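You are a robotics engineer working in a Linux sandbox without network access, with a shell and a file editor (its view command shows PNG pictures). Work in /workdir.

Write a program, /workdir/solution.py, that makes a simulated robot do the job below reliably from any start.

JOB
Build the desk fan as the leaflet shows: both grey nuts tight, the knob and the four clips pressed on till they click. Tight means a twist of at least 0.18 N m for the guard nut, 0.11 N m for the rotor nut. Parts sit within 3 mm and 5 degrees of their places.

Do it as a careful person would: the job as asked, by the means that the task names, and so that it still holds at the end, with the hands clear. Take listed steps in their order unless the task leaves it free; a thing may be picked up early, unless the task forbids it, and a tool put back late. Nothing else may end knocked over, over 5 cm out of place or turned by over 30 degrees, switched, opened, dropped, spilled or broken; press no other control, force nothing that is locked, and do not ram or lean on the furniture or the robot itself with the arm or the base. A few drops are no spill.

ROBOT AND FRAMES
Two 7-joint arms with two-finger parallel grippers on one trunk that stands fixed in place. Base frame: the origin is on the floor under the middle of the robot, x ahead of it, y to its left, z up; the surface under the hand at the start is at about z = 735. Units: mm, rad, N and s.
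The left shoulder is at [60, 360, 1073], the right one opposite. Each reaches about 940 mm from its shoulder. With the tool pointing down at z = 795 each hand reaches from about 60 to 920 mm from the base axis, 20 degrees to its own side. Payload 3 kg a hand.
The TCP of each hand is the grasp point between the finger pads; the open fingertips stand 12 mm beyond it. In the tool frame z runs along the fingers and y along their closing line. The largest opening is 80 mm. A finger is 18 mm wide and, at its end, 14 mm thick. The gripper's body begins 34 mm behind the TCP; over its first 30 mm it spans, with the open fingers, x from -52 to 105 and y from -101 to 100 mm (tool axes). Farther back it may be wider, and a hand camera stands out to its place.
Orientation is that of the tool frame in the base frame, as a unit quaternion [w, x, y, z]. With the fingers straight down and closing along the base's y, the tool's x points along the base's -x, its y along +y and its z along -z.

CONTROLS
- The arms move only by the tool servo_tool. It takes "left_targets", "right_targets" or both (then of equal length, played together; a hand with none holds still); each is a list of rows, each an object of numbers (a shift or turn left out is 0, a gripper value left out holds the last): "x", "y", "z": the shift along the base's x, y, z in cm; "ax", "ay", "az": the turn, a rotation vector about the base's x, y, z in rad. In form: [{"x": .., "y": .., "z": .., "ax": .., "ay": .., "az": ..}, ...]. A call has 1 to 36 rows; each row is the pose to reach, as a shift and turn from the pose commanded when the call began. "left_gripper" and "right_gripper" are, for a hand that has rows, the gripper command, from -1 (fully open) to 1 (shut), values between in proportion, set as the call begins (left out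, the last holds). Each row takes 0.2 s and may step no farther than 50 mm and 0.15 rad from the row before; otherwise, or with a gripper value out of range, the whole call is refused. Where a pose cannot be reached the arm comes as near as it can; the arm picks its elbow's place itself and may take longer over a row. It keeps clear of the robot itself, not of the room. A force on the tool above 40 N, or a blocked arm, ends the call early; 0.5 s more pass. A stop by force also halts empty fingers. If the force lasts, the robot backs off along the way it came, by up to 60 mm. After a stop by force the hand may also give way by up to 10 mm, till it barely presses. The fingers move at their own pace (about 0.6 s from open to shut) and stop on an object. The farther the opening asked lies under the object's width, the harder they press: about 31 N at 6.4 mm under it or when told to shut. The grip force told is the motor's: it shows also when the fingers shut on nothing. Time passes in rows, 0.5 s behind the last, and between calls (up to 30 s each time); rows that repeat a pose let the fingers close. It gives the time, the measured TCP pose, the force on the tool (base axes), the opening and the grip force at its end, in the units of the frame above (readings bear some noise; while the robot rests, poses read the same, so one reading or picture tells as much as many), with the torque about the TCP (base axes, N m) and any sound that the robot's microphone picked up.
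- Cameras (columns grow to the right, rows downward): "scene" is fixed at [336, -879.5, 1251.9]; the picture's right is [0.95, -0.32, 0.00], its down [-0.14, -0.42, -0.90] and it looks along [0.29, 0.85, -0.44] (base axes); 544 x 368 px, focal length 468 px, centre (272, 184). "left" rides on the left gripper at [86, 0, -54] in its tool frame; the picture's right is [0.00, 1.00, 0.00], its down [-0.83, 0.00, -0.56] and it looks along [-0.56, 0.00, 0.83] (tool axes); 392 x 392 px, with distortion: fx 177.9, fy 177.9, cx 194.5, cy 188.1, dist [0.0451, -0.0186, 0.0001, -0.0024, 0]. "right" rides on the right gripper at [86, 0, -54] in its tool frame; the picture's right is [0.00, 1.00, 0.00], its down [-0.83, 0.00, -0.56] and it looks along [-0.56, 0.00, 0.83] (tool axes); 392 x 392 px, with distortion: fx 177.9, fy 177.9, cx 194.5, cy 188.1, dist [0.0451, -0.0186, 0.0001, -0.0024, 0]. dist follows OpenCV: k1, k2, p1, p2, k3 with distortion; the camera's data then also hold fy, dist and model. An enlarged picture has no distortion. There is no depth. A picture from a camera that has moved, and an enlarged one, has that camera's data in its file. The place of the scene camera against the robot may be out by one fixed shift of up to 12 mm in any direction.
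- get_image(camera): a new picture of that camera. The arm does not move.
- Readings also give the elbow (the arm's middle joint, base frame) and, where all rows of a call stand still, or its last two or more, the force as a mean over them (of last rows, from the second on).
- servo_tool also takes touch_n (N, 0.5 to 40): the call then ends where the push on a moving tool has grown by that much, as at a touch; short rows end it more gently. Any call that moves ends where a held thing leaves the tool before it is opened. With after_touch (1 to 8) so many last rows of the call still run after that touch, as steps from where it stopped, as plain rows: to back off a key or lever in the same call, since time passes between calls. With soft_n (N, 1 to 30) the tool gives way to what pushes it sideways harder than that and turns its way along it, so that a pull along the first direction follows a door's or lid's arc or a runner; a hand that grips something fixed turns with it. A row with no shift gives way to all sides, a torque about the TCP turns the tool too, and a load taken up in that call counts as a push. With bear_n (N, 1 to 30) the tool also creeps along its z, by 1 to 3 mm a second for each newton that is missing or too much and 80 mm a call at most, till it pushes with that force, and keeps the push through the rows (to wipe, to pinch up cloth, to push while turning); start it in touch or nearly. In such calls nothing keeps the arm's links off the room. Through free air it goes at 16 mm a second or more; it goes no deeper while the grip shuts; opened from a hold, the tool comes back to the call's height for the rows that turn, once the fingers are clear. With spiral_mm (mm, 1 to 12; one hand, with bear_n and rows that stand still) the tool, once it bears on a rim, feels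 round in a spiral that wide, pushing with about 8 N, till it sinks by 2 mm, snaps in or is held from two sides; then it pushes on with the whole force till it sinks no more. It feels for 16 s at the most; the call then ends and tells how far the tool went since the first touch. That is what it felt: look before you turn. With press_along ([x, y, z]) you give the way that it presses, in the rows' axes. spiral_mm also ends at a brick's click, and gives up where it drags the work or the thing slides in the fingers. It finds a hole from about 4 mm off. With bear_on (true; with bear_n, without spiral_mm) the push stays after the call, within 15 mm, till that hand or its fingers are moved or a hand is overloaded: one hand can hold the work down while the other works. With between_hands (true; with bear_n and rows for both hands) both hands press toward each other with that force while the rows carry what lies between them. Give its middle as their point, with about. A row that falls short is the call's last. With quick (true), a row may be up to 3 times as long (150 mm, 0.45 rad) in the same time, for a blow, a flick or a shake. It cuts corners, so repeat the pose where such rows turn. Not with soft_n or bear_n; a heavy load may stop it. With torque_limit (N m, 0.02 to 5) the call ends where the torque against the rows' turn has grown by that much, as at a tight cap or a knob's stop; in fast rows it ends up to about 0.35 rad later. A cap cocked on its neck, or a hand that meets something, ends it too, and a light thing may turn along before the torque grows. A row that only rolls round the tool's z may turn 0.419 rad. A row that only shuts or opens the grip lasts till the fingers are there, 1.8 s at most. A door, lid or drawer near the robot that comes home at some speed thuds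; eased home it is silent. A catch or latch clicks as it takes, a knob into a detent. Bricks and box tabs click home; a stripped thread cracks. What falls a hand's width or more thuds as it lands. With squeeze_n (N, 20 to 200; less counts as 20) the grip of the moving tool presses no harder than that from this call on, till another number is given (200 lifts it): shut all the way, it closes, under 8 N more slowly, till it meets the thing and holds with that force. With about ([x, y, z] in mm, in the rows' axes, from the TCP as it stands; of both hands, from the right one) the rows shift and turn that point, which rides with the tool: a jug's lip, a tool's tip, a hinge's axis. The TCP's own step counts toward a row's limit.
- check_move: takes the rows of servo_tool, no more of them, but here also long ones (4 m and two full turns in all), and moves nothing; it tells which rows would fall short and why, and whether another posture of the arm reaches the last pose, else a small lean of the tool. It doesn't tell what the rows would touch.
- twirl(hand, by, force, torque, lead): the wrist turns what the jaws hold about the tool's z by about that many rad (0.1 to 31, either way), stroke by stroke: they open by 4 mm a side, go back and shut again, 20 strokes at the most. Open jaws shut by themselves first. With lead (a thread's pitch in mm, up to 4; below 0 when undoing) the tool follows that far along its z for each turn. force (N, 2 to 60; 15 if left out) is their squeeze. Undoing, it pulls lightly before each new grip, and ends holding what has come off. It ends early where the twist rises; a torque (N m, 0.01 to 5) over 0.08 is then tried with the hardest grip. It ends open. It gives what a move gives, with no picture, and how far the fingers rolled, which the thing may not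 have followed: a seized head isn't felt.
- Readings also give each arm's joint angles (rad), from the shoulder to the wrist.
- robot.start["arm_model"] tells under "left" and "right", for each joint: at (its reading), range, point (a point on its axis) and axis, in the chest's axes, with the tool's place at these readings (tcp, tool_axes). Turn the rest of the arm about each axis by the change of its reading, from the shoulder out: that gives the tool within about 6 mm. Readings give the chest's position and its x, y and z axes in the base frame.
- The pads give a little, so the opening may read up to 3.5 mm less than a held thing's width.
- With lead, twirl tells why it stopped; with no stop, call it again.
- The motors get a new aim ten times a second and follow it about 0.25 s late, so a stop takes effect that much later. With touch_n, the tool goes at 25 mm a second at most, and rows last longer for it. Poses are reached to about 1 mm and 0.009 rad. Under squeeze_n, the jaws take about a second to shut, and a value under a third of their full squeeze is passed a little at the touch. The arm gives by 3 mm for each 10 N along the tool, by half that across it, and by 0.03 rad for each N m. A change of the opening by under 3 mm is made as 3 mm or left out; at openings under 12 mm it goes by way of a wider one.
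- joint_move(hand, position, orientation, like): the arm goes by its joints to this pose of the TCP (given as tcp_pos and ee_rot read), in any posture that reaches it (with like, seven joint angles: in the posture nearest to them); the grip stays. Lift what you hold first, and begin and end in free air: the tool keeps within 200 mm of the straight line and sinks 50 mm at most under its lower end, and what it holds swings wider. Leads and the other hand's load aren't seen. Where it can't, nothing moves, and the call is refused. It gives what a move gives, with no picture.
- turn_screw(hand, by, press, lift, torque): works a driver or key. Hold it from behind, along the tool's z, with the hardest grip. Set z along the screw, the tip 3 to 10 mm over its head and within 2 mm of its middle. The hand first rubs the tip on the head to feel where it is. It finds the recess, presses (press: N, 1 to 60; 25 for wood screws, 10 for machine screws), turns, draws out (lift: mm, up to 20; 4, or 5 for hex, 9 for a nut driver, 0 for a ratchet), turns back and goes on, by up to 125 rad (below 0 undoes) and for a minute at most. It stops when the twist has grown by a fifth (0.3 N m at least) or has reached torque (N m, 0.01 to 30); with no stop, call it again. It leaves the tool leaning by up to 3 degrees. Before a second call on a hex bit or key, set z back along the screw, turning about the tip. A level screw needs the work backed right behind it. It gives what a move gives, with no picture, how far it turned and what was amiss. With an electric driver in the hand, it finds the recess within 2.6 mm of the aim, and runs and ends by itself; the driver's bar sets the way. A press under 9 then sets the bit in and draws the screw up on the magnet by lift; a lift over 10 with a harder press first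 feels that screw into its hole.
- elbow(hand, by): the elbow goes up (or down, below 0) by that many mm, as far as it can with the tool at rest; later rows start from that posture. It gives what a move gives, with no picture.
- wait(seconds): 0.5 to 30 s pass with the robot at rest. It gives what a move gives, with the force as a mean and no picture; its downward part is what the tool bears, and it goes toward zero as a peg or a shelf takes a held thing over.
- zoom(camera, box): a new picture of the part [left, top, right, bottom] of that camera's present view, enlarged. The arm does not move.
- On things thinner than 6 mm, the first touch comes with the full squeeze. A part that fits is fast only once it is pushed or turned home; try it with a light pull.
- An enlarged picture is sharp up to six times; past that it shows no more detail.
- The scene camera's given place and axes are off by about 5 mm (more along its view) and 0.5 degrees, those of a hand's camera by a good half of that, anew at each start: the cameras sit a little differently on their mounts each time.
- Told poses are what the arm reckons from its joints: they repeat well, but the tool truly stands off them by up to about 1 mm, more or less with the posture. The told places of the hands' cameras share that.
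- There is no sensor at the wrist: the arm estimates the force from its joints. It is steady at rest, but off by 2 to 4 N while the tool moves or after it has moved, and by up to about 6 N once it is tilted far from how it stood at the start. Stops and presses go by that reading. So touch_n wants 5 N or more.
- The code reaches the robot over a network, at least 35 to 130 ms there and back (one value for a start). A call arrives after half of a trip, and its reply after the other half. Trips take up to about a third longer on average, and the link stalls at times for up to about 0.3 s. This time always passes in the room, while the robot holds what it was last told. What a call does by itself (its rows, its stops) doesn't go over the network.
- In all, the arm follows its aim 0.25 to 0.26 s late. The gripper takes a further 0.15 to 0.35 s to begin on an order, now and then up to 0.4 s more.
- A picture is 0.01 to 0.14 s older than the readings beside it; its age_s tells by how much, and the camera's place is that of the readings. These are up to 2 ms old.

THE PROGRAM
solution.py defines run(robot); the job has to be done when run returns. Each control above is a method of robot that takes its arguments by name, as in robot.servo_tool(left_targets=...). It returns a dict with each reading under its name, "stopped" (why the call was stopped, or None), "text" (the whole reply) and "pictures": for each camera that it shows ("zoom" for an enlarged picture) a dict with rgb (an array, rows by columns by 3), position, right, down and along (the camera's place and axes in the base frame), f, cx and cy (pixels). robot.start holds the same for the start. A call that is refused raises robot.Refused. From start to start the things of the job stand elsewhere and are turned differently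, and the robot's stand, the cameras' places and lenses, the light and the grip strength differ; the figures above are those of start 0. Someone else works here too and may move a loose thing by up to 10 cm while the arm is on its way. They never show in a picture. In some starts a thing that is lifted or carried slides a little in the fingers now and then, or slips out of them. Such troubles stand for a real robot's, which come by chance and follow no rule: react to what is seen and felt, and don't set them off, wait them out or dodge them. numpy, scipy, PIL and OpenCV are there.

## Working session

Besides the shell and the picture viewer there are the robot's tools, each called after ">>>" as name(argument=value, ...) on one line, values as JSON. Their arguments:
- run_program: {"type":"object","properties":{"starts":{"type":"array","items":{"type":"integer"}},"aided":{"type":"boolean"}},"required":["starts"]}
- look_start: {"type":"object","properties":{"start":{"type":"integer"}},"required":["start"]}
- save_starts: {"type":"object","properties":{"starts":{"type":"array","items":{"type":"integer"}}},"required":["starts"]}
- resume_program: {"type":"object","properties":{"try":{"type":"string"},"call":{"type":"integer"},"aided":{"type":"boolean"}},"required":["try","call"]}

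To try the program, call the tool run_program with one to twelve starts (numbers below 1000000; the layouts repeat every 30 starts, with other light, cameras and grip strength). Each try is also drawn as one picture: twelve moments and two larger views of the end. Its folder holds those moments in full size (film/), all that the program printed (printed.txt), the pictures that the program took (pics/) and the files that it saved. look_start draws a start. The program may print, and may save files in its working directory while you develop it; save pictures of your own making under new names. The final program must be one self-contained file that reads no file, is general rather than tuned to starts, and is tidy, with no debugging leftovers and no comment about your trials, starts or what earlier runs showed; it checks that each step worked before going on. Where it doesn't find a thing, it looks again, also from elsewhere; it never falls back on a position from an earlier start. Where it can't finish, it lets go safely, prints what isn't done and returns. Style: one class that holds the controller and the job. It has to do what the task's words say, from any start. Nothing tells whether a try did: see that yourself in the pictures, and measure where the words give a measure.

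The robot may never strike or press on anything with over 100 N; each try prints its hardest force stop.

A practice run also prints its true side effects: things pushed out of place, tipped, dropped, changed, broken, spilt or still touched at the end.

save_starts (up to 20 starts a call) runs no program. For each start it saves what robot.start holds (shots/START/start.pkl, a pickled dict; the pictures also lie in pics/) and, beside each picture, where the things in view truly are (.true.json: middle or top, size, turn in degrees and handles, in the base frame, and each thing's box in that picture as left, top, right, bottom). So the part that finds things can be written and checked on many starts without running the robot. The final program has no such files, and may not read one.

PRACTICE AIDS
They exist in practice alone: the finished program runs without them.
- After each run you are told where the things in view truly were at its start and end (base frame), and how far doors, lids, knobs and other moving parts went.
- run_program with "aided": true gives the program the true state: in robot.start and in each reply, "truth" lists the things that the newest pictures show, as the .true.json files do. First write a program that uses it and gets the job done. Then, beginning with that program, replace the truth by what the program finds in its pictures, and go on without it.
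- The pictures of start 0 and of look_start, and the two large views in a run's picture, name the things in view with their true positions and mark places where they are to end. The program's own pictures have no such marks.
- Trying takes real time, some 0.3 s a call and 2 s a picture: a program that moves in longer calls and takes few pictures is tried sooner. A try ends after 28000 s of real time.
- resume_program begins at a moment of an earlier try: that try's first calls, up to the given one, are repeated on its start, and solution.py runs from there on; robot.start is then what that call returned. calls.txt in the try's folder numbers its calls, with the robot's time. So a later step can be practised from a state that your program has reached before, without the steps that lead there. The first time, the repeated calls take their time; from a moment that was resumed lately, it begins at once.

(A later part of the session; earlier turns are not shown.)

```bash
cd /workdir && sed -n 500,990p src/job.py
```

```text
        if item.topples == 1 and not item.ends_known and grip.axes[0, 0] < 0:
            item.ends_known = True
            if bore_shows(close[0], name, chain(item, toppled_pose(name, 1))):
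                item.axes = spin(math.pi) @ item.axes
                return False
        return self.gaps(hand, stance_of(hand, chain(item, grip))[None], opening, item)[0][0] > -1

    def grip(self, hand, item, grip):
        """Pick a thing up.  Leaves it, and tells so, if it turns out to lie otherwise than planned for."""
        name = item.name
        if not self.find(hand, item, grip):
            return False
        stance, canted = stance_of(hand, chain(item, grip)), abs(grip.axes[2, 1]) > 0.05
        if canted:
            self.stay(hand, 3, opening=opening_for(name, canted))
        if self.move(hand, stance, pace=5, rest=2, touch_n=12) and self.tool(hand).at[2] > stance[2] + 2:
            raise Trouble(f"the fingers met something beside the {name}")
        held = chain(inverse(self.tool(hand)), item)
        if item.topples:  # held by the very fingertips, it could spring out of a hard grip
            self.stay(hand, 8, opening=0, squeeze_n=GENTLE_SQUEEZE)
        else:
            self.stay(hand, 6, opening=0)
        if not -3 < self.reading(hand, "width") - PARTS[name].width < 3 or self.reading(hand, "width") < 1:
            raise Trouble(f"the fingers didn't close on the {name}")
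        if name != "bowl":  # the pads square the thing up and centre it
            askew = np.clip(math.atan(held.axes[1, 2] / held.axes[2, 2]), -0.15, 0.15)
            held = chain(pose([0, 0, 0], turn([askew, 0, 0])), held)
            held.at[1] = 0.0
        hand.holds, hand.first_sight = thing(name, held, item.topples), None
        if name == "stand":
            self.stand = None
        else:
            self.loose = [other for other in self.loose if other is not item]
        if name in ROUND and name != "dome" and not item.topples and not canted:
            hand.first_sight = self.see_held(hand)
        self.lift(hand, 25, pace=15)
        self.check_hold(hand)
        if self.stand and item.at[2] < TABLE + 50:
            self.draw_out(hand)
        return True

    def from_shaft(self, hand):
        """The level way from the fan's shaft to the held part."""
        return (chain(self.tool(hand), hand.holds).at - self.stand.at) * [1, 1, 0]

    def draw_out(self, hand):
        """Draw the held part out from under the fan's head or bowl, if it reaches under them."""
        away, overhang = self.from_shaft(hand), 60 if self.missing("bowl") else radius_of("bowl")
        overlap = radius_of(hand.holds.name) + overhang + 15 - np.linalg.norm(away)
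        if overlap > 0:
            self.move(hand, shifted(self.here(hand), overlap * unit(away)), pace=15)

    def see_held(self, hand):
        """Where the hand's camera sees the held part, in the tool's frame, and how surely."""
        name = hand.holds.name
        views = self.look_at(hand, name, chain(self.tool(hand), hand.holds))
        guess = chain(views[0].tool, hand.holds)
        if name == "dome":
            guess = search_pose(views, dome_outline, guess, np.zeros((1, 3)), 1.0, np.linspace(-.2, .2, 27))
        if name in GUARDS:
            seen = fit_pose(views, outline_of(name), guess, [2, 2, 2, .03, .03, .05], (3, 2, 1.2, .8, .6))
        else:
            seen = fit_pose(views, outline_of(name), guess, [1.5, 1.5, .05, .05, .05, 0], (2, 1.2, .8, .5, .5))
        held = thing(name, chain(inverse(views[0].tool), seen))
        held.support = seen.support
        return held

    def check_hold(self, hand):
        """Make sure that the held part is still where it is thought to be."""
        name = hand.holds.name
        if name not in GUARDS and not hand.first_sight:
            return
        seen = self.see_held(hand)
        if seen.support < 0.45:
            raise Trouble(f"the {name} sits badly in the fingers")
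        if name in GUARDS:
            hand.holds = seen
            return
        change = chain(inverse(hand.first_sight), seen)
        if np.linalg.norm(change.at) > 2.8 or tilt_of(change) > 0.11:
            raise Trouble(f"the {name} has slid in the fingers")

    def plan_release(self, hand, choices, berth=WIDE_BERTH):
        """Of these choices (cost, pose) for the held part: the pose that the hand can best give it."""
        stances = np.array([self.carrying(hand, frame) for _, frame in choices])
        costs = self.costs(hand, stances, opening_for(hand.holds.name), berth=berth)
        costs += np.abs(stances[:, 5] - self.here(hand)[5]) + [cost for cost, _ in choices]
        if not np.isfinite(costs.min()):
            raise Trouble(f"no room to put the {hand.holds.name} down")
        return choices[np.argmin(costs)][1]

    def release(self, hand):
        name, hand.holds = hand.holds.name, None
        self.stay(hand, 4, opening=opening_for(name))
        self.lift(hand, 50)

    def set_down(self, hand, choices):
        """Put the held thing on the mat."""
        name, topples = hand.holds.name, hand.holds.topples
        frame = self.plan_release(hand, choices)
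        stance = self.carrying(hand, frame)
        self.travel(hand, raised(stance, 32))
        self.move(hand, raised(stance, -2), pace=3, touch_n=7)
        if name == "stand":
            self.stand = thing(name, frame)
        else:
            self.loose.append(thing(name, frame, topples))
        self.release(hand)

    def shift_aside(self, item, others=()):
        """Take a part in whatever way it can be gripped, and put it down at a handy place."""
        cost, hand, grip = self.plan_grip(item, ANY_LEAN)
        if cost > 80:
            cost, hand, grip = self.plan_grip(item, ANY_LEAN, (0.0, *CANTS.get(item.name, ())), CLOSE_BERTH)
        if not np.isfinite(cost):
            raise Trouble(f"no way to grip the {item.name}")
        if self.grip(hand, item, grip):
            self.set_down(hand, self.free_spots(hand, others))

    def tip_up(self, item):
        """Give a toppled part a quarter turn toward upright: take it leaning one way, and put it down leaning the other."""
        name = item.name
        cost, hand, grip = self.plan_grip(item, (TIPPING_LEAN,))
        if not np.isfinite(cost):
            self.shift_aside(item)
        elif self.grip(hand, item, grip):
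            lean = -1.0 if item.topples == 2 and radius_of(name) > 10 else -0.8
            height = middle_height(name, item.topples * math.pi / 2 - TIPPING_LEAN + lean)
            hand.holds = thing(name, inverse(tipping_grip(height, 0.0, lean)), item.topples - 1)
            self.set_down(hand, self.free_spots(hand))

    def drag_rotor(self, item):
        """Draw the rotor toward the robot, with the fingertips on its hub."""
        plans = []
        for hand, lean, way in itertools.product(self.hands, (0.3, 0.45, 0.6, 0.8), np.linspace(-1.2, 1.2, 13)):
            out = math.atan2(*(item.at - hand.shoulder)[1::-1])
            axes = spin(out + math.pi) @ turn([0, lean, 0]) @ DOWN
            start = stance_of(hand, pose(item.at + top_of("rotor") * UP - 9 * heading(out) - axes @ [-9, 0, 12], axes))
            pull = -np.clip(np.linalg.norm((item.at - hand.shoulder)[:2]) - 720, 30, 90) * heading(out + way)
            path = item.at + np.linspace(0, 1, 8)[:, None] * pull
            room = min(np.linalg.norm(path - other.at, axis=1).min() - radius_of(other.name)
                       for other in [self.stand, *self.loose] if other is not item) - radius_of("rotor")
            stances = [start, shifted(start, pull)]
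            plans.append((self.costs(hand, stances, 0, item).max() + 20 * abs(way) + 3 * max(0, 15 - room), hand, stances, pull))
        cost, hand, (start, end), pull = min(plans, key=lambda plan: plan[0])
        if not np.isfinite(cost):
            raise Trouble("the rotor is out of reach")
        self.travel(hand, raised(start, 45), opening=0, rest=3)
        seen = self.measure(self.look_at(hand, "rotor", item), item)
        if seen.support < 0.45:
            raise Trouble("the rotor isn't where it was")
        self.move(hand, shifted(start, seen.at - item.at - 7 * UP), pace=4, touch_n=6)
        self.move(hand, self.here(hand) + end - start, pace=6, bear_n=6, press_along=[0, 0, -1])
        self.lift(hand, 40)
        self.survey()

    def take(self, name, goal):
        """Pick up a part so that it can go to its goal; right it or fetch it nearer first if it lies badly for that."""
        for _ in range(9):
            items = [item for item in self.loose if item.name == name]
            if not items:
                raise Trouble(f"the {name} isn't to be seen")
            plans = [(*self.plan_grip(item, PARTS[name].leans, goal=goal), item) for item in items]
            cost, hand, grip, item = min(plans, key=lambda plan: (plan[3].topples > 0, plan[0]))
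            if item.topples:
                self.tip_up(item)
            elif np.isfinite(cost):
                if self.grip(hand, item, grip):
                    return hand
            elif name == "rotor":
                self.drag_rotor(item)
            else:
                self.shift_aside(item)
        raise Trouble(f"no way to grip the {name}")

    # The steps of the leaflet

    def site_stand(self):
        """Carry the stand to free mat near the robot, where both hands have room round it."""
        if not self.stand:
            raise Trouble("the stand isn't to be seen")
        stand, site = self.stand, thing("stand", pose(self.work_spot()))
        for item in list(self.loose):
            if np.linalg.norm(item.at - site.at) < elbow_room(item.name) - CELL:
                self.shift_aside(item, [site])
        cost, hand, grip = self.plan_grip(stand, (0,))
        if np.linalg.norm(site.at - stand.at) > 30 and np.isfinite(cost):
            choices = self.stand_choices(site.at)
            if not self.grip(hand, stand, grip):
                raise Trouble("the stand doesn't stand as it did")
            self.set_down(hand, choices)
        self.measure_fan(hand, self.here(hand)[5] if abs(self.here(hand)[5]) < 1.6 else 0.0)

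    def stand_choices(self, spot):
        """The stand's poses at a spot, with costs for crowding the parts and for leaving the hands no room at the knob."""
        feet = np.array([discs_of(thing("stand", pose(spot, spin(yaw))))[:len(FOOT)] for yaw in YAWS])
        feet[..., 2] = TABLE
        costs = 50 * np.maximum(0, 12 - least_gap(feet, np.vstack([TRUNK, *map(discs_of, self.loose)]), self.leaflet, flat=True))
        grip = grip_pose("knob", math.pi, PARTS["knob"].leans[0])
        for hand in self.hands:
            stances = [stance_of(hand, chain(pose(spot + spin(yaw) @ (PIN - 10 * UP), spin(yaw)), grip)) for yaw in YAWS]
            costs += np.minimum(self.costs(hand, stances, opening_for("knob"), self.stand), 200)
        return [(2 * cost, pose(spot, spin(yaw))) for cost, yaw in zip(costs, YAWS)]

    def lower_onto(self, hand, frame, entry):
        """Lower the held part till it bears on something or reaches its rest.  Tells the height of its bottom then."""
        def stance(z):
            return self.carrying(hand, pose([*frame.at[:2], TABLE + z], frame.axes))

        name, rest = hand.holds.name, PARTS[hand.holds.name].rest
        self.move(hand, stance(entry + 3), pace=5, touch_n=8)
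        self.move(hand, stance(entry + 2.5), pace=5)
        self.move(hand, stance(rest - (0.7 if name == "bowl" else 3)), pace=1.5 if entry - rest < 20 else 2.5, rest=2, touch_n=7)
        held = self.see_held(hand) if name == "bowl" else hand.holds
        return chain(self.tool(hand), held).at[2] - TABLE if getattr(held, "support", 1) > 0.45 else math.inf

    def feel_entry(self, hand, seat, yaw):
        """The height at which the held part meets the shaft's tip, felt with the part well to one side."""
        entry = PARTS[hand.holds.name].entry
        felt = self.lower_onto(hand, pose(seat.at + spin(yaw) @ [0, 5, 0], seat.axes), entry + 2)
        self.lift(hand, 4, pace=4)
        return float(np.clip(felt, entry - 3, entry + 3.5))

    def bring_near(self, hand):
        """Carry the held part toward the fan low over the mat, where it can't fall far, and only then raise it."""
        start, away = self.here(hand), self.from_shaft(hand)
        share = max(0.0, 1 - (190 + radius_of(hand.holds.name)) / np.linalg.norm(away))
        first, last, _ = self.way(hand, shifted(start, -share * away), None)
        self.move(hand, first, last, raised(last, max(0.0, TABLE + 200 - last[2])), pace=30, rest=0)
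        self.check_hold(hand)

    def offer(self, hand, seat, yaw, offsets):
        """Lower the held part onto its post, feeling round for it at these offsets.  Tells where it went on, if it did."""
        name = hand.holds.name
        part, hover = PARTS[name], {"knob": 50, "dome": 208}.get(name, 199)
        self.travel(hand, self.carrying(hand, pose([*seat.at[:2], TABLE + hover], seat.axes)), rest=2)
        self.check_hold(hand)
        if name in GUARDS:
            self.move(hand, self.carrying(hand, pose([*seat.at[:2], TABLE + part.entry + 14], seat.axes)), pace=5, rest=2, touch_n=8)
            self.check_hold(hand)
        free, back = self.reading(hand, "force")[2], 10 if name in GUARDS else 6
        entry = self.feel_entry(hand, seat, yaw) if name == "rotor nut" else part.entry  # that nut sinks very little
        for offset in offsets:
            aim = seat.at + spin(yaw) @ [*offset, 0] * (0.8 if name == "bowl" else 1)
            if self.lower_onto(hand, pose(aim, seat.axes), entry) < entry - part.fit:
                return aim
            self.lift(hand, back, pace=4, rest=2)
            if self.reading(hand, "force")[2] < free - 5:  # the part has caught on its post, and the fan hangs on it
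                self.lift(hand, -back - 4, pace=1.5, touch_n=14)
                return aim
            self.check_hold(hand)
        self.lift(hand, TABLE + hover - chain(self.tool(hand), hand.holds).at[2], pace=15)
        return None

    def put_on(self, name, peg):
        """Take a part and leave it on its post.  Tells the hand that did so, and the part's seat."""
        part = PARTS[name]
        rest = chain(self.seat(name, peg), pose((part.rest - part.seat) * UP))
        hand = self.take(name, rest)
        choices = [(0.0, chain(rest, pose([0, 0, 0], spin(yaw)))) for yaw in (YAWS[::8] if name in GUARDS else YAWS)]
        frame = self.plan_release(hand, choices, CLOSE_BERTH)
        yaw = self.carrying(hand, frame)[5]
        if name != "knob":
            self.bring_near(hand)
        for offsets in (SEEK[:5], SEEK):
            seat = self.measure_post(hand, name, peg, yaw)
            if name == "bowl":
                self.check_hold(hand)
            aim = self.offer(hand, pose(seat.at, self.stand.axes @ rest.axes.T @ frame.axes), yaw, offsets)
            if aim is not None:
                self.offered = True
                self.release(hand)
                return hand, pose(aim, seat.axes)
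        raise Trouble(f"the {name} doesn't go on")

    def height_on_fan(self, hand, name, seat):
        """How far over its seat the hand's camera sees a part, or None if it isn't there."""
        part, outline = PARTS[name], outline_of(name)
        views = self.look_at(hand, name, pose(seat.at + (part.rest - part.seat) * UP, seat.axes))
        seen = search_pose(views, outline, pose(seat.at + 4 * UP, seat.axes), lattice((0, 0, 8), 0.5), 0.8)
        tilt = .02 * (name in GUARDS)
        seen = fit_pose(views, outline, seen, [.5, .5, 3, tilt, tilt, tilt], (2, 1.2, .8, .5))
        return seen.at[2] - seat.at[2] if seen.support > 0.5 else None

    def inspect(self, name, seat):
        """Look for a part on the fan, from above and then from aside.  Moves the seat to it and tells its height."""
        part, outline, opening = PARTS[name], outline_of(name), opening_for(name)
        rest = pose(seat.at + (part.rest - part.seat) * UP, seat.axes)
        hand, stance = self.hand_at(name, rest, part.leans[:1])
        heights = (210, 260) if name in GUARDS else (130, 190, 250)
        self.travel(hand, self.first_possible(hand, [overlooking(seat.at, stance[5], z) for z in heights], opening), opening, rest=2)
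        views = self.look_at(hand, name, seat)
        shifts = np.vstack([lattice((9, 9, 0), 0.8) + (z - part.seat) * UP for z in (part.seat, part.rest)])
        seen = search_pose(views, outline, seat, shifts, 0.8)
        seen = fit_pose(views, outline, seen, [2, 2, 4, 0, 0, .05 * (name in GUARDS)], (2, 1.2, .8, .5))
        if seen.support < 0.5:
            return None
        shift = (seen.at - seat.at) * [1, 1, 0]
        self.travel(hand, shifted(stance, shift + 50 * UP), rest=2)
        height = self.height_on_fan(hand, name, pose(seat.at + shift, seen.axes))
        if height is not None:
            seat.at = seat.at + shift
        return height

    def hand_at(self, name, frame, leans):
        """The hand and stance that suit best for working on a part at this pose."""
        grips, plans = grips_of(name, leans), []
        for hand in self.hands:
            stances = np.array([stance_of(hand, chain(frame, grip)) for grip in grips])
            costs = self.costs(hand, stances, opening_for(name), berth=CLOSE_BERTH)
            costs += np.abs(stances[:, 5] - self.here(hand)[5]) + 8 * hand.parked
            plans.append((costs.min(), hand, stances[np.argmin(costs)]))
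        cost, hand, stance = min(plans, key=lambda plan: plan[0])
        if not np.isfinite(cost):
            raise Trouble(f"no room to work on the {name}")
        return hand, stance

    def press(self, name, seat):
        """Press a part home with the shut fingertips, till it clicks."""
        lean, top = PARTS[name].leans[0], seat.at + top_of(name) * UP
        hand, stance = self.hand_at(name, seat, (lean,))
        stance[:3] = top + (12 * math.cos(lean) + 7 * math.sin(lean)) * UP + 12 * lean * heading(stance[5])
        self.travel(hand, raised(stance, 24), opening=0, rest=4)
        self.move(hand, raised(stance, -6), pace=3, touch_n=7)
        for force in (20, 26, 30, 30):
            if not self.snaps:
                self.stay(hand, 6, bear_n=force, press_along=[0, 0, -1])
        self.lift(hand, 40)
        if not self.snaps:
            raise Trouble(f"the {name} didn't click")
        return hand

    def regrip_nut(self, hand, name, axis, room):
        """Open, turn the wrist back to leave this much room for turning, and centre on the nut."""
        stance = upright([*axis[:2], TABLE + (150.3 if name == "guard nut" else 188.5)], self.here(hand)[5])
        roll = hand.side * arm_state(hand, stance[None]).roll[0]
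        self.roll(hand, max(0.0, room - LAST_JOINT_SWING - roll), wait=3, opening=PARTS[name].width + 15)
        stance[5] = self.here(hand)[5]
        for _ in range(3):
            self.move(hand, stance, pace=8, rest=2, touch_n=12)
            if abs(self.tool(hand).at[2] - stance[2]) < 0.7:
                break

    def reach_nut(self, name, seat):
        hand, stance = self.hand_at(name, pose(seat.at + 7 * UP), (0,))
        self.travel(hand, upright(seat.at + 70 * UP, stance[5]), opening=PARTS[name].width + 15)
        return hand

    def run_down(self, name, seat):
        """Run a nut down its thread: most of the way in long strokes, and the rest with a feel for the seat."""
        hand = self.reach_nut(name, seat)
        while self.strokes < 7:
            self.regrip_nut(hand, name, seat.at, 4.8)
            self.strokes += 1
            self.roll(hand, -4.7, wait=6, sink=0.9, opening=0)
        self.regrip_nut(hand, name, seat.at, 3.0)
        reply = self.call("twirl", hand=hand.name, by=12, force=20, torque=0.08, lead=0.2)
        if "twist" not in (reply["stopped"] or ""):
            raise Trouble(f"the {name} doesn't come to its seat")
        return hand

    def twists(self, hand, count, by, **options):
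        """The wrist's twist reading after each of so many small clockwise turns."""
        readings = []
        for _ in range(count):
            self.roll(hand, -by, pace=0.03, **options)
            readings.append(self.reading(hand, "moment")[2])
        return readings

    def tighten(self, name, seat):
        """Twist a nut tight, bearing on it so that the stand doesn't turn along.  Tells its height over its seat."""
        hand = self.run_down(name, seat)
        for force in BEARING[name]:
            self.regrip_nut(hand, name, seat.at, 3.0)
            idle = np.mean(self.twists(hand, 8, 0.03))
            self.stay(hand, 5, opening=0)
            twist = np.mean(self.twists(hand, 5, 0.12, bear_n=force)[1:]) - idle
            self.stay(hand, 4, opening=PARTS[name].width + 15)
            self.lift(hand, 45)
            height = self.inspect(name, seat)
            self.stand.at[:2] = seat.at[:2]
            if height is None or twist > TIGHT[name] + 0.06:
                return height
            hand = self.reach_nut(name, seat)
        raise Trouble(f"the {name} doesn't get tight")

    def retrieve(self, name):
        """Look whether a part has fallen on the fan, and if so put it back on the mat."""
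        if name == "rotor nut" and not self.missing("rotor"):  # the blades would hide it
            self.fitted.remove(("rotor", 0))
            self.loose.append(thing("rotor", self.seat("rotor")))
            self.shift_aside(self.loose[-1])
        hand, views = min(self.hands, key=lambda hand: hand.parked), []
        z, extents, *limits = FALLS[name]
        middle = self.stand.at + z * UP
        for aside in (-80, 80):
            self.travel(hand, overlooking(self.stand.at + [0, aside, 0], 0.0, 385, 70), opening=80, rest=2)
            views.append(self.look(hand, middle, extents[0] + radius_of(name) + 15))
        seen = fit_askew(views, name, pose(middle, self.stand.axes), extents, *limits)
        if seen.support > 0.6:
            self.loose = [item for item in self.loose if item.name != name] + [thing(name, seen)]
            self.shift_aside(self.loose[-1])
            raise Trouble(f"the {name} lay amiss on the fan")

    def whereabouts(self, name, seat):
        """After a setback: the height of a part over its seat if it is on its post, else None."""
        on_mat = any(item.name == name and item.sure for item in self.loose)
        height = self.inspect(name, seat) if self.offered or not on_mat else None
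        if height is None or height > 2 and name not in (*TIGHT, "knob", "clip"):
            self.offered = False
            if name in FALLS and not on_mat:
                self.retrieve(name)
        return height

    def fit(self, name, peg=0):
        """Put a part on the fan, unless it is there already, and make it fast."""
        seat = self.seat(name, peg)
        height = self.whereabouts(name, seat) if self.setbacks else None
        if height is None:
            if name == "rotor nut" and self.missing("rotor"):
                self.fit("rotor")
            self.snaps = self.strokes = 0
            hand = min(self.hands, key=lambda hand: hand.parked)
            if name in ("spacer", "dome"):  # the stand may have turned while the nut was twisted
                self.measure_pegs(hand)
            elif self.setbacks and self.missing("bowl"):
                self.measure_fan(hand, 0.0)
            hand, seat = self.put_on(name, peg)
            height = self.height_on_fan(hand, name, seat)
        if height is None:
            raise Trouble(f"the {name} isn't on the fan")
        if name in TIGHT:
            height = self.tighten(name, seat)
        elif name in ("knob", "clip"):
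            height = self.height_on_fan(self.press(name, seat), name, seat)
        if height is None or height > 2:
            raise Trouble(f"the {name} isn't down on its seat")
        self.fitted.append((name, peg))
        self.offered, self.snaps, self.strokes = False, 0, 0

    def prepare(self):
        for hand in self.hands:
            calibrated = self.calibrate(hand)
            self.park(hand)
            if not calibrated:
                self.calibrate(hand)
        self.survey()

    def let_go(self):
        """Leave both hands empty and clear of everything."""
        for hand in self.hands:
            if hand.holds:
                self.lift(hand, 30, pace=10)
                self.set_down(hand, self.free_spots(hand, nearby=hand.holds.name in GUARDS))
            elif not hand.parked:
                self.stay(hand, 4, opening=min(80.0, self.reading(hand, "width") + 16))
                self.lift(hand, np.clip(TABLE + 240 - self.tool(hand).at[2], 0, 40), pace=15)

    def attempt(self, step, *arguments):
        """Do a step; after a setback look at the table anew and try again."""
        for self.setbacks in range(TRIES):
            try:
                if self.setbacks:
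                    self.let_go()
                    self.survey()
                step(*arguments)
                return True
            except (Trouble, ValueError, cv2.error) as trouble:
                print(f"Setback at {self.now['t']:.0f} s: {trouble}.")
        return False

    def build(self):
        steps = [(self.prepare,), (self.site_stand,)] + [(self.fit, name, peg) for name, peg in ORDER]
        while steps and self.attempt(*steps[0]):
            steps.pop(0)
        try:
            self.let_go()
            for hand in self.hands:
                self.park(hand)
        except Trouble as trouble:
            print(f"While clearing the hands: {trouble}.")
        undone = [name for name, peg in ORDER if (name, peg) not in self.fitted]
        print(f"Not fitted: {', '.join(undone)}." if undone else "The fan is built.")


def run(robot):
    FanBuilder(robot).build()
```

```bash
cd /workdir && cat src/plan.py && cat dev/rec.py
```

```text
# grip: the TCP's height over the part's bottom; width: what the jaws then read; leans: the leans of the
# tool with which it can go on the fan; entry, rest, seat: the height of its bottom where it meets its
# post, where it comes to rest when lowered, and where it ends; fit: how far it must sink to be on the post.
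Part = collections.namedtuple("Part", "grip width leans entry rest seat fit")
PARTS = {
    "stand": Part(160, 7, (0,), 0, 0, 0, 0),
    "knob": Part(16, 27, (.28,), 31, 21.3, 20, 5),
    "bowl": Part(46.5, 3, (0,), 128, 125, 125, 1),
    "guard nut": Part(18, 48, (0, -.15), 141, 135.9, 129, 2.5),
    "spacer": Part(14, 17, (0, -.15, .15, -.3), 182, 141, 141, 7),
    "rotor": Part(27, 39, (0, -.15, .15), 182, 150, 150, 7),
    "rotor nut": Part(15, 27, (0, -.15, .15, -.3, .3), 182, 178.9, 172, 1.4),
    "dome": Part(50, 45, (0,), 175, 159, 159, 12),
    "clip": Part(17, 15, (0, -.15, .15, -.3, .3), 175, 165.5, 164, 2.5),
}
GUARDS = ("bowl", "dome")
SMALL = ("knob", "guard nut", "spacer", "rotor nut", "clip")
# Where a part may lie when it has fallen on the fan: its height, how far from the shaft at that height,
# how much it may lean, and how far it is clear of the shaft.
FALLS = {"bowl": (135, (72, 72, 24), 0.5, 0), "dome": (168, (40, 40, 12), 0.3, 0), "rotor": (148, (81, 81, 18), 0.5, 0),
         "guard nut": (130, (64, 64, 0), 0, 34), "spacer": (130, (64, 64, 0), 0, 30), "rotor nut": (130, (64, 64, 0), 0, 35)}
# A tool that leans by a positive angle has its camera's side down.
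ANY_LEAN = (0, -.15, .15, -.3, .3, .4, -.45, -.6, -.75)
TIPPING_LEAN = 0.4
CANTS = {"clip": (-.35, -.25, -.15, .15, .25, .35), "knob": (-.15, .15), "rotor nut": (-.15, .15), "spacer": (-.12, .12)}
YAWS = np.linspace(0, 2 * math.pi, 32, endpoint=False)

# The room that things take, as upright discs: x, y, top, radius.
BULK = {name: [(0, 0, body.top, body.radius)] for name, body in ROUND.items()}
FOOT = [(x, y, 18, 40) for x in (-15, 12, 38, 65) for y in (-20, 20)]
BULK["stand"] = FOOT + [(78, 0, 31, 4), (0, 0, 128, 34), (0, 42, 112, 18), (0, -42, 112, 18), (0, 0, 141, 14), (0, 0, 182, 4)]
BULK["bowl"] = ([(0, 0, 4, 66)] + [(*81 * heading(a)[:2], 34, 7) for a in np.arange(48) * math.pi / 24]
                + [(*peg[:2], top, radius) for peg in PEGS for top, radius in ((34, 10), (50, 3))])
BULK["dome"] += [(0, 0, 18, 87), (0, 0, 30, 70), (0, 0, 38, 50)] + [(*peg[:2], 4, 9) for peg in PEGS]
BULK["rotor"] += [(0, 0, 14, 68)]

# The hand behind its fingers, as balls: x, y, z, radius.
HAND_BALLS = np.array([(x, y, -44, 10) for x in (-22, 0, 22) for y in np.linspace(-91, 91, 11)]
                      + [(x, y, -75, 10) for x in (-22, 22) for y in (-91, -65, 65, 91)]
                      + [(-42, y, z, 10) for y in np.linspace(-40, 40, 5) for z in (-57, -75)]
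                      + [(x, y, z, 10) for x, z in ((50, -60), (75, -44), (95, -44)) for y in (-14, 0, 14)]
                      + [(0, 0, z, 58) for z in (-110, -160, -210)], float)
# The wrist and the forearm, as balls of ARM_RADIUS: how far up the forearm, and how far to its side.
ARM_BALLS = np.array([(0, -75), (0, 0), (0, 75), (90, -65), (90, 0), (90, 65), (180, 0)], float)
ARM_RADIUS, UPPER_ARM, FOREARM, FOREARM_KINK = 55.0, 326.6, 392.8, 0.21
LAST_JOINT_MIDDLE, LAST_JOINT_SWING, LEAST_WRIST_PITCH = -0.785, 2.45, -0.25
SHORTEST_STRETCH, LONGEST_STRETCH = 200.0, 708.0
LEAFLET_SLOPE = 1.75


def thing(name, frame, topples=0, sure=True):
    """A thing at its place.  A small part may lie on its side (one topple) or upside down (two)."""
    return SimpleNamespace(name=name, at=frame.at, axes=frame.axes, topples=topples, sure=sure, ends_known=True)


def off_mat(item):
    """Whether a thing lies on something, or leans against it."""
    return item.at[2] > TABLE + 1


def radius_of(name):
    return max(math.hypot(x, y) + radius for x, y, _, radius in BULK[name])


def top_of(name):
    return max(disc[2] for disc in BULK[name])


def elbow_room(name):
    """How far from the fan's shaft a loose part has to lie."""
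    return radius_of(name) + (80 if name in GUARDS else 120 if name in ("knob", "rotor") else 160)


def opening_for(name, canted=False):
    return PARTS[name].width + (22 if name in GUARDS else 10 if canted else 18)


def discs_of(item):
    bulk = np.array(BULK[item.name], float)
    if item.topples == 1:
        bulk[0, 2:] = 2 * bulk[0, 3], math.hypot(bulk[0, 3], bulk[0, 2] / 2)
    return np.column_stack([place(item, bulk[:, :3]), bulk[:, 3]])


def finger_balls(opening):
    return np.array([(x, side * (opening / 2 + y), z, 3) for x in (-6, 6) for side in (-1, 1)
                     for y, z in ((3, 9), (11, 7), (11, -5), (19, -17))], float)


def grip_pose(name, yaw, lean, cant=0.0):
    """The tool's pose in a part's frame, when it grips that part.  With a cant, one finger stands higher than the other."""
    axes = spin(yaw) @ turn([cant, -lean, 0]) @ DOWN
    dip = 12 * math.cos(lean) + 9 * abs(math.sin(lean))
    height = max(PARTS[name].grip, dip + 1.5)
    if cant:
        height = max(height, dip * math.cos(cant) + (opening_for(name, True) / 2 + 14) * abs(math.sin(cant)) - 0.7)
    pads = (height - 12 + top_of(name)) / 2
    return pose(pads * UP + axes[:, 2] * (height - pads) / axes[2, 2], axes)


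def tipping_grip(height, yaw, lean):
    """The tool's pose that has a small part's middle, at this height, just inside the fingertips."""
    axes = spin(yaw) @ turn([0, -lean, 0]) @ DOWN
    return pose(height * UP - axes @ [-3, 0, 8.5], axes)


def grips_of(name, leans, topples=0, cants=(0.0,)):
    if topples:
        height = max(9.0, middle_height(name, topples * math.pi / 2))
        yaws = YAWS if topples == 2 else (0.0,) if leans == (TIPPING_LEAN,) and not ROUND[name].through else (0.0, math.pi)
        return [tipping_grip(height, yaw, lean) for lean in leans for yaw in yaws]
    if name == "bowl":
        return [pose(peg + PARTS[name].grip * UP, spin(math.atan2(peg[1], peg[0]) + way * math.pi / 2) @ DOWN)
                for peg in PEGS for way in (-1, 1)]
    yaws = {"stand": (math.pi / 2, -math.pi / 2), "dome": YAWS[4::8]}.get(name, YAWS)
    return [grip_pose(name, yaw, lean, cant) for cant in cants for lean in leans for yaw in yaws]


# A stance is a tool pose as six numbers: position, lean (a level rotation vector) and yaw.
def stance_pose(stances):
    zeros = np.zeros_like(stances[..., :1])
    lean, yaw = np.concatenate([stances[..., 3:5], zeros], -1), np.concatenate([zeros, zeros, stances[..., 5:]], -1)
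    return pose(stances[..., :3], turn(lean) @ turn(yaw) @ DOWN)


def stance_of(hand, tool, last_joint=LAST_JOINT_MIDDLE):
    """The stance of a tool pose, with the yaw that puts the arm's last joint nearest to this angle."""
    down = tool.axes[:, 2]
    lean = np.cross(-UP, down)
    lean *= math.atan2(np.linalg.norm(lean), -down[2]) / (np.linalg.norm(lean) + 1e-12)
    yaw = yaw_of(pose(tool.at, turn(-lean) @ tool.axes @ DOWN))
    out = tool.at - 207 * down - hand.shoulder
    near = math.atan2(out[1], out[0]) + hand.side * last_joint
    return np.array([*tool.at, *lean[:2], near + wrapped(yaw - near)])


def upright(at, yaw):
    return np.array([*at, 0.0, 0.0, yaw])


def raised(stance, by):
    return stance + [0, 0, by, 0, 0, 0]


def shifted(stance, by):
    return stance + [*by, 0, 0, 0]


def overlooking(point, yaw, height, short=0.0):
    """The stance that puts the camera this high over a point, or so much short of it."""
    return upright(point + (height + MOUNT_AT[2]) * UP + (MOUNT_AT[0] - short) * heading(yaw), yaw)


def route(start, goals, pace):
    """Stances along straight lines through the goals, a step apart; the steps downward are short."""
    steps = []
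    for goal in goals:
        change = goal - start
        count = max(1, math.ceil(max(np.linalg.norm(change[:3]) / pace, -change[2] / 24, np.linalg.norm(change[3:]) / 0.14)))
        steps += [start + change * (k + 1) / count for k in range(count)]
        start = goal
    return steps


def arm_state(hand, stances):
    """How the arm stands for each stance, with its elbow up.

    It tells the stretch from shoulder to wrist, the wrist's pitch, how far the last
    joint has rolled from its middle, and the balls of the wrist and the forearm.  These
    come twice, as the wrist may stand toward the elbow or toward the shoulder.
    """
    axes = stance_pose(stances).axes
    down = axes[..., 2]
    flange = stances[:, :3] - 207 * down
    forearm, homeward = unit(hand.shoulder - flange), square_to(hand.shoulder - flange, UP)
    for _ in range(2):
        back = square_to(forearm + 0.3 * homeward, down)
        wrist = flange + 88 * back
        stretch, inward = np.linalg.norm(hand.shoulder - wrist, axis=1), unit(hand.shoulder - wrist)
        cosine = np.clip((stretch ** 2 + FOREARM ** 2 - UPPER_ARM ** 2) / (2 * FOREARM * stretch), -1, 1)
        rise = FOREARM_KINK + np.arccos(cosine)[:, None]
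        forearm = np.cos(rise) * inward + np.sin(rise) * square_to(UP, inward)
    centres = np.hstack([(flange + 88 * way)[:, None] + ARM_BALLS[:, :1] * forearm[:, None]
                         + ARM_BALLS[:, 1:] * np.cross(down, way)[:, None] for way in (back, square_to(homeward, down))])
    rough = stances[:, 5] - np.arctan2(-inward[:, 1], -inward[:, 0])
    roll = rough + wrapped(np.arctan2(np.sum(back * axes[..., 1], 1), np.sum(back * axes[..., 0], 1)) - rough)
    return SimpleNamespace(stretch=stretch, pitch=np.arctan2(np.sum(forearm * back, 1), -np.sum(forearm * down, 1)),
                           roll=hand.side * roll - LAST_JOINT_MIDDLE,
                           balls=np.concatenate([centres, np.full((*centres.shape[:2], 1), ARM_RADIUS)], -1))


def carried(stances, balls):
    """Balls of the tool's frame, in the base frame for each stance."""
    tools = stance_pose(stances)
    centres = tools.at[:, None] + balls[:, :3] @ tools.axes.transpose(0, 2, 1)
    return np.concatenate([centres, np.broadcast_to(balls[:, 3:], (*centres.shape[:2], 1))], -1)


def least_gap(balls, discs, leaflet, flat=False):
    """For each set of balls (or flat discs): its least distance from the discs and from the leaflet."""
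    spread, radius = (balls[..., 3], 0.0) if flat else (0.0 * balls[..., 3], balls[..., 3])
    aside = np.linalg.norm(balls[..., None, :2] - discs[:, :2], axis=-1) - discs[:, 3] - spread[..., None]
    above = balls[..., None, 2] - discs[:, 2]
    gap = np.hypot(np.maximum(aside, 0), np.maximum(above, 0)) + np.minimum(np.maximum(aside, above), 0)
    down_the_slope = balls[..., :2] - (balls[..., 2:3] - TABLE) * [1 / LEAFLET_SLOPE, 0]
    return (np.minimum(gap.min(-1), 0.9 * leaflet[cell_of(down_the_slope)] - spread) - radius).min(-1)

# ---------------- development recorder ----------------
import pickle, time, traceback, os, sys
np.set_printoptions(suppress=True, precision=2, linewidth=170)
_T = open("trace.txt", "w")
_FITS = []
def note(*a):
    _T.write(" ".join(map(str, a)) + "\n"); _T.flush()
def _draw(view, items, text):
    im = (255 * (view.rgb / 255.) ** .7).astype(np.uint8).copy()
    for frame, edge, col in items:
        px, n = edge_pixels(view, frame, edge); ok = in_sight(view, px)
        for p in px[ok]:
            cv2.circle(im, tuple(np.round(p * 16).astype(int)), 15, col, -1, cv2.LINE_AA, 4)
    cv2.putText(im, text, (3, 13), 0, .42, (255, 255, 0), 1, cv2.LINE_AA)
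    return im
_fit_pose = fit_pose
def fit_pose(views, outline, guess, freedom, *a, **k):
    r = _fit_pose(views, outline, guess, freedom, *a, **k)
    n = len(_FITS); _FITS.append(n)
    who = sys._getframe(1).f_code.co_name + "<" + sys._getframe(2).f_code.co_name + " " + str(sys._getframe(1).f_locals.get("name", ""))
    ims = [_draw(v, [(r, outline(v, r), (255, 0, 0))], f"{n} {who} c{Recorder.n} s={r.support:.2f}") for v in views[:4]]
    h = max(i.shape[0] for i in ims)
    cv2.imwrite(f"fit{n:03d}.jpg", np.hstack([np.pad(i, ((0, h - i.shape[0]), (0, 0), (0, 0))) for i in ims])[..., ::-1], [1, 88])
    note(f"  fit{n:03d} {who} at", r.at, "moved", r.at - guess.at, "turn(deg)", np.degrees(turn_of(r.axes @ guess.axes.T)), "support %.2f" % r.support)
    return r
def _pack(r):
    r = dict(r); r["pictures"] = {n: {**p, "rgb": cv2.imencode(".png", p["rgb"])[1]} for n, p in r.get("pictures", {}).items()}
    return r
def _unpack(r):
    r = dict(r); r["pictures"] = {n: {**p, "rgb": cv2.imdecode(p["rgb"], 1)} for n, p in r["pictures"].items()}
    return r
class Recorder:
    n = 0
    def __init__(s, robot):
        s._r = robot; s.start = robot.start; s.Refused = robot.Refused; s.pics = []; s.verbose = False; s.old = []
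        if globals().get("REPLAY"):
            s.old = [(n, k, _unpack(r)) for n, k, r in pickle.loads(b"".join(open(f, "rb").read() for f in sorted(__import__("glob").glob(REPLAY[0] + "/replies.*"))))[:REPLAY[1] + 1]]
            s.start = s.old.pop(0)[2]
        s.last = dict(s.start); s.replies = [("start", {}, _pack(s.start))]
    known = {}
    def truths(s, r, h):
        tcp = np.array(s.last[h + "_tcp_pos"]); R = Rotation.from_quat(np.roll(s.last[h + "_ee_rot"], -1)).as_matrix()
        for t in r.get("truth") or []:
            if not any(w in t["name"] for w in ("fan", "guard", "knob", "nut", "spacer")): continue
            c = np.array(t["centre"]); old = s.known.setdefault(t["name"], [])
            if any(np.abs(c - o[0]).max() < 1.5 and abs(t["tilt"] - o[1]) < 2 and abs(wrapped(math.radians(t["yaw"] - o[2]))) < .06 for o in old[-8:]): continue
            old.append((c, t["tilt"], t["yaw"]))
            if len(old) > (4 if "clip" in t["name"] else 1):
                note("    TRUE", t["name"], c.astype(int), "yaw", int(t["yaw"]), "tilt", t["tilt"], *(("rel", (c - tcp) @ R) if np.linalg.norm(c - tcp) < 95 and s.last[h + "_grasp_force"] > 5 else ()))
    def __getattr__(s, name):
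        f = getattr(s._r, name)
        def g(**k):
            if s.old:
                n, _, r = s.old.pop(0)
                assert n == name, f"replay mismatch at call {Recorder.n + 1}: {n} vs {name}"
                if not s.old: note("---- replay ends with the next call ----")
            else:
                try: r = f(**k)
                except s.Refused as e:
                    note("REFUSED", name, str(e)[:300]); raise
            Recorder.n += 1
            s.replies.append((name, k, _pack(r)))
            s.last.update({a: b for a, b in r.items() if a != "pictures"})
            who = []
            fr = sys._getframe(2)
            while fr is not None and len(who) < 3:
                if fr.f_code.co_name not in ('servo', 'move', 'zoom', 'look', 'look_at', '<listcomp>', 'attempt', 'build', 'run', 'stay'): who.append(fr.f_code.co_name)
                fr = fr.f_back
            h = k.get("hand") or k.get("camera") or ("left" if "left_targets" in k else "right" if "right_targets" in k else s.last.get("_h", "right")); s.last["_h"] = h
            opts = {a: b for a, b in k.items() if not a.endswith("targets") and a not in ("hand", "camera")}
            if name in ("zoom", "get_image"):
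                note(f"c{Recorder.n} {name} {h}", "<".join(who)); s.truths(r, h)
            elif name == "check_move":
                note(f"c{Recorder.n} check", h, r["text"][:160].replace("\n", " "))
            else:
                if h not in ("left", "right"): h = "right"
                L = s.last
                extra = [l for l in r["text"].split("\n") if l and not l.startswith(("left_", "right_", "t:", "chest")) and "joints allow" not in l and l != r.get("stopped")]
                note(f"c{Recorder.n} t={L['t']} {name} {h[0]} n={len(k.get(h + '_targets', []))}", opts or "", "<".join(who), "|", L[h + "_tcp_pos"], "F", L[h + "_force"], "M", L[h + "_moment"],
                     "w", L[h + "_width"], L[h + "_grasp_force"], "| STOP " + str(r["stopped"]).replace("; the commanded pose now lies on the row's line, as far along as the tool got", "").replace("the force on the tool changed by as much as was asked", "touch") if r.get("stopped") else "", "|", " ".join(extra)[:400])
                if s.verbose: note(r["text"], {a: b for a, b in r.items() if a not in ("text", "pictures", "truth") and not a.startswith(("left", "right"))})
            return r
        return g
_print = print
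def print(*a):
    note("PRINT", *a); _print(*a)
_attempt = FanBuilder.attempt
def attempt(self, step, *a):
    note("==== STEP", step.__name__, *a, "t", self.now["t"]); return _attempt(self, step, *a)
FanBuilder.attempt = attempt
_survey = FanBuilder.survey
def survey(self):
    _survey(self)
    note("SURVEY", [(i.name, *i.at[:2].astype(int).tolist()) for i in [self.stand, *self.loose] if i])
_accept = FanBuilder.accept
def accept(self, item, seen):
    if seen.topples or item.topples: note("  SEEN", item.name, "topples", item.topples, "->", seen.topples, "yaw %.2f" % yaw_of(seen), "support %.2f" % seen.support)
    return _accept(self, item, seen)
FanBuilder.accept = accept
FanBuilder.survey = survey
_check_hold = FanBuilder.see_held
def see_held(self, hand):
    r = _check_hold(self, hand)
    note("  HELD", hand.holds.name, r.at, "model", hand.holds.at, "tilt %.1f" % math.degrees(tilt_of(chain(inverse(hand.holds), r)))); return r
FanBuilder.see_held = see_held
_height = FanBuilder.height_on_fan
def height_on_fan(self, hand, name, seat):
    r = _height(self, hand, name, seat); note("  HEIGHT", name, r); return r
FanBuilder.height_on_fan = height_on_fan
_lower = FanBuilder.lower_onto
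def lower_onto(self, hand, frame, entry):
    name = hand.holds.name; r = _lower(self, hand, frame, entry)
    note("  LOWERED", name, r < entry - PARTS[name].fit, "entry %.1f" % entry, chain(self.tool(hand), hand.holds).at - [*frame.at[:2], TABLE]); return r
FanBuilder.lower_onto = lower_onto
_twists = FanBuilder.twists
def twists(self, hand, count, by, **o):
    r = _twists(self, hand, count, by, **o); note("  TWISTS", o, np.array(r), "mean %.2f" % np.mean(r[bool(o):])); return r
FanBuilder.twists = twists
TRIES = 6
_run = run
def run(robot):
    rec = Recorder(robot); t0 = time.process_time()
    try:
        _run(rec)
    except Exception:
        note(traceback.format_exc()); print(traceback.format_exc()[-900:])
    note("cpu", round(time.process_time() - t0, 1), "calls", Recorder.n, "t", rec.last["t"])
    blob = pickle.dumps(rec.replies)
    for k in range(0, len(blob), 30000000): open(f"replies.{k // 30000000}", "wb").write(blob[k:k + 30000000])
```

```bash
cd /workdir && cat dev/nut3.py; echo ------; cat dev/low0.py; echo -----; ls runs | tail -20; cat runs/054*/printed.txt | head -60
```

```text
def run(robot):
    start = dict(robot.start)
    start["pictures"] = {n: robot.get_image(camera=n)["pictures"][n] for n in ("left", "right")}
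    shim = SimpleNamespace(start=start, Refused=robot.Refused, **{n: getattr(robot, n) for n in ("servo_tool", "zoom", "get_image")})
    rec = Recorder(shim); b = FanBuilder(rec); h = b.hands[1]
    hover = b.here(h); at = np.array([*hover[:2], TABLE + 199]); h.first_sight = None; h.parked = False
    h.holds = thing("rotor nut", chain(inverse(b.tool(h)), pose(at))); b.stand = thing("stand", pose([*at[:2], TABLE], spin(-.9)))
    def tell(what):
        r = rec.get_image(camera="right"); T = {t["name"]: t for t in r["truth"]}
        g = lambda n: (np.round(T[n]["centre"]).astype(int).tolist(), round(T[n]["tilt"], 1)) if n in T else None
        _print(what, "F", b.now["right_force"], "nut", g("rotor nut"), "bowl", g("bowl guard"))
    seat = b.seat("rotor nut")
    def z(): return chain(b.tool(h), h.holds).at[2] - TABLE
    for off in [(0,5),(0,5),(0,-5),(0,5),(0,5),(0,0),(0,0),(0,0),(0,0)]:
        z1 = b.lower_onto(h, pose(at + spin(hover[5]) @ [*off, 0]), 184.5); out = []
        for k in range(2):
            b.stay(h, 4, bear_n=5, press_along=[0, 0, -1]); out.append((round(z(), 1), b.now["right_force"][2]))
        tell(f"{off} touch {z1:.1f} bear {out}".replace("np.float64", ""))
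        b.lift(h, 7, pace=4, rest=2)
        if b.now["right_force"][2] < -5:
            tell("  caught"); b.lift(h, -11, pace=1.5, touch_n=14); tell("  back"); b.release(h); tell("released"); break
------
import re,glob,os,collections,numpy as np
D=collections.defaultdict(list)
for d in sorted(glob.glob('/workdir/runs/0[34]*')):
    if not os.path.exists(d+'/trace.txt') or int(os.path.basename(d)[:3])<37: continue
    L=open(d+'/trace.txt').read().split('\n')
    for i,l in enumerate(L):
        m=re.match(r'  LOWERED (.*) (True|False) \[(.*)\]',l)
        if not m: continue
        c=next(x for x in L[i::-1] if 'servo_tool' in x)
        F=np.array(re.search(r' F \[(.*?)\]',c)[1].split(','),float)
        D[m[1]].append((float(m[3].split()[2]),F[2],m[2]=='True','STOP' in c,os.path.basename(d)))
for n,r in D.items():
    on=np.array([x[:2] for x in r if x[2]]);print(n,len(on),'on z pct',np.percentile(on[:,0],[0,5,25,50,75,95,100]).round(1),'Fz',np.percentile(on[:,1],[0,25,50,75,100]).round(1),'stops',sum(x[3] for x in r if x[2]))
    print('   off',[(x[0],round(x[1])) for x in r if not x[2]][:22])
-----
046_start1043
047_start1044
047_start1045
047_start1046
047_start1047
047_start1048
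047_start1049
047_start1050
047_start1051
047_start1052
047_start1053
047_start1054
047_start1055
048_start1051
049_start1047
050_start1047
051_start1047
052_start1051
053_start1051
054_start1051
(0, 5) touch 184.0 bear [((184.0), 6.2), ((183.9), 4.1)] F [0.4, -1.2, 4.1] nut ([353, 97, 925], 0) bowl ([354, 102, 885], 0)
(0, 5) touch 184.0 bear [((184.0), 5.5), ((184.0), 4.5)] F [1.2, 1.1, 4.5] nut ([353, 96, 925], 0) bowl ([354, 102, 885], 0)
(0, -5) touch 183.9 bear [((183.9), 4.7), ((183.9), 5.2)] F [0.2, 0.7, 5.2] nut ([356, 106, 925], 0) bowl ([354, 102, 885], 0)
(0, 5) touch 183.8 bear [((183.7), 4.6), ((183.7), 5.0)] F [0.7, 1.0, 5.0] nut ([353, 96, 925], 0) bowl ([354, 102, 885], 0)
(0, 5) touch 183.7 bear [((183.7), 5.1), ((183.7), 5.0)] F [-1.0, 0.3, 5.0] nut ([353, 97, 925], 0) bowl ([354, 102, 885], 0)
(0, 0) touch 182.6 bear [((182.5), 6.1), ((182.5), 6.1)] F [-0.9, -1.2, 6.1] nut ([353, 102, 924], 5) bowl ([354, 102, 885], 0)
(0, 0) touch 182.4 bear [((182.4), 4.5), ((181.6), 3.6)] F [-0.5, 1.8, 3.6] nut ([354, 102, 923], 0) bowl ([354, 102, 885], 0)
(0, 0) touch 181.4 bear [((181.3), 5.2), ((181.3), 5.3)] F [2.3, 1.7, 5.3] nut ([354, 102, 923], 0) bowl ([354, 102, 885], 0)
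  caught F [-1.1, 0.5, -9.2] nut ([353, 101, 924], 0) bowl ([353, 101, 886], 0)
  back F [-1.5, -1.1, -1.8] nut ([353, 102, 923], 0) bowl ([352, 102, 885], 0)
released F [0.2, 1.4, -1.1] nut ([352, 102, 923], 0) bowl ([352, 102, 885], 0)
```

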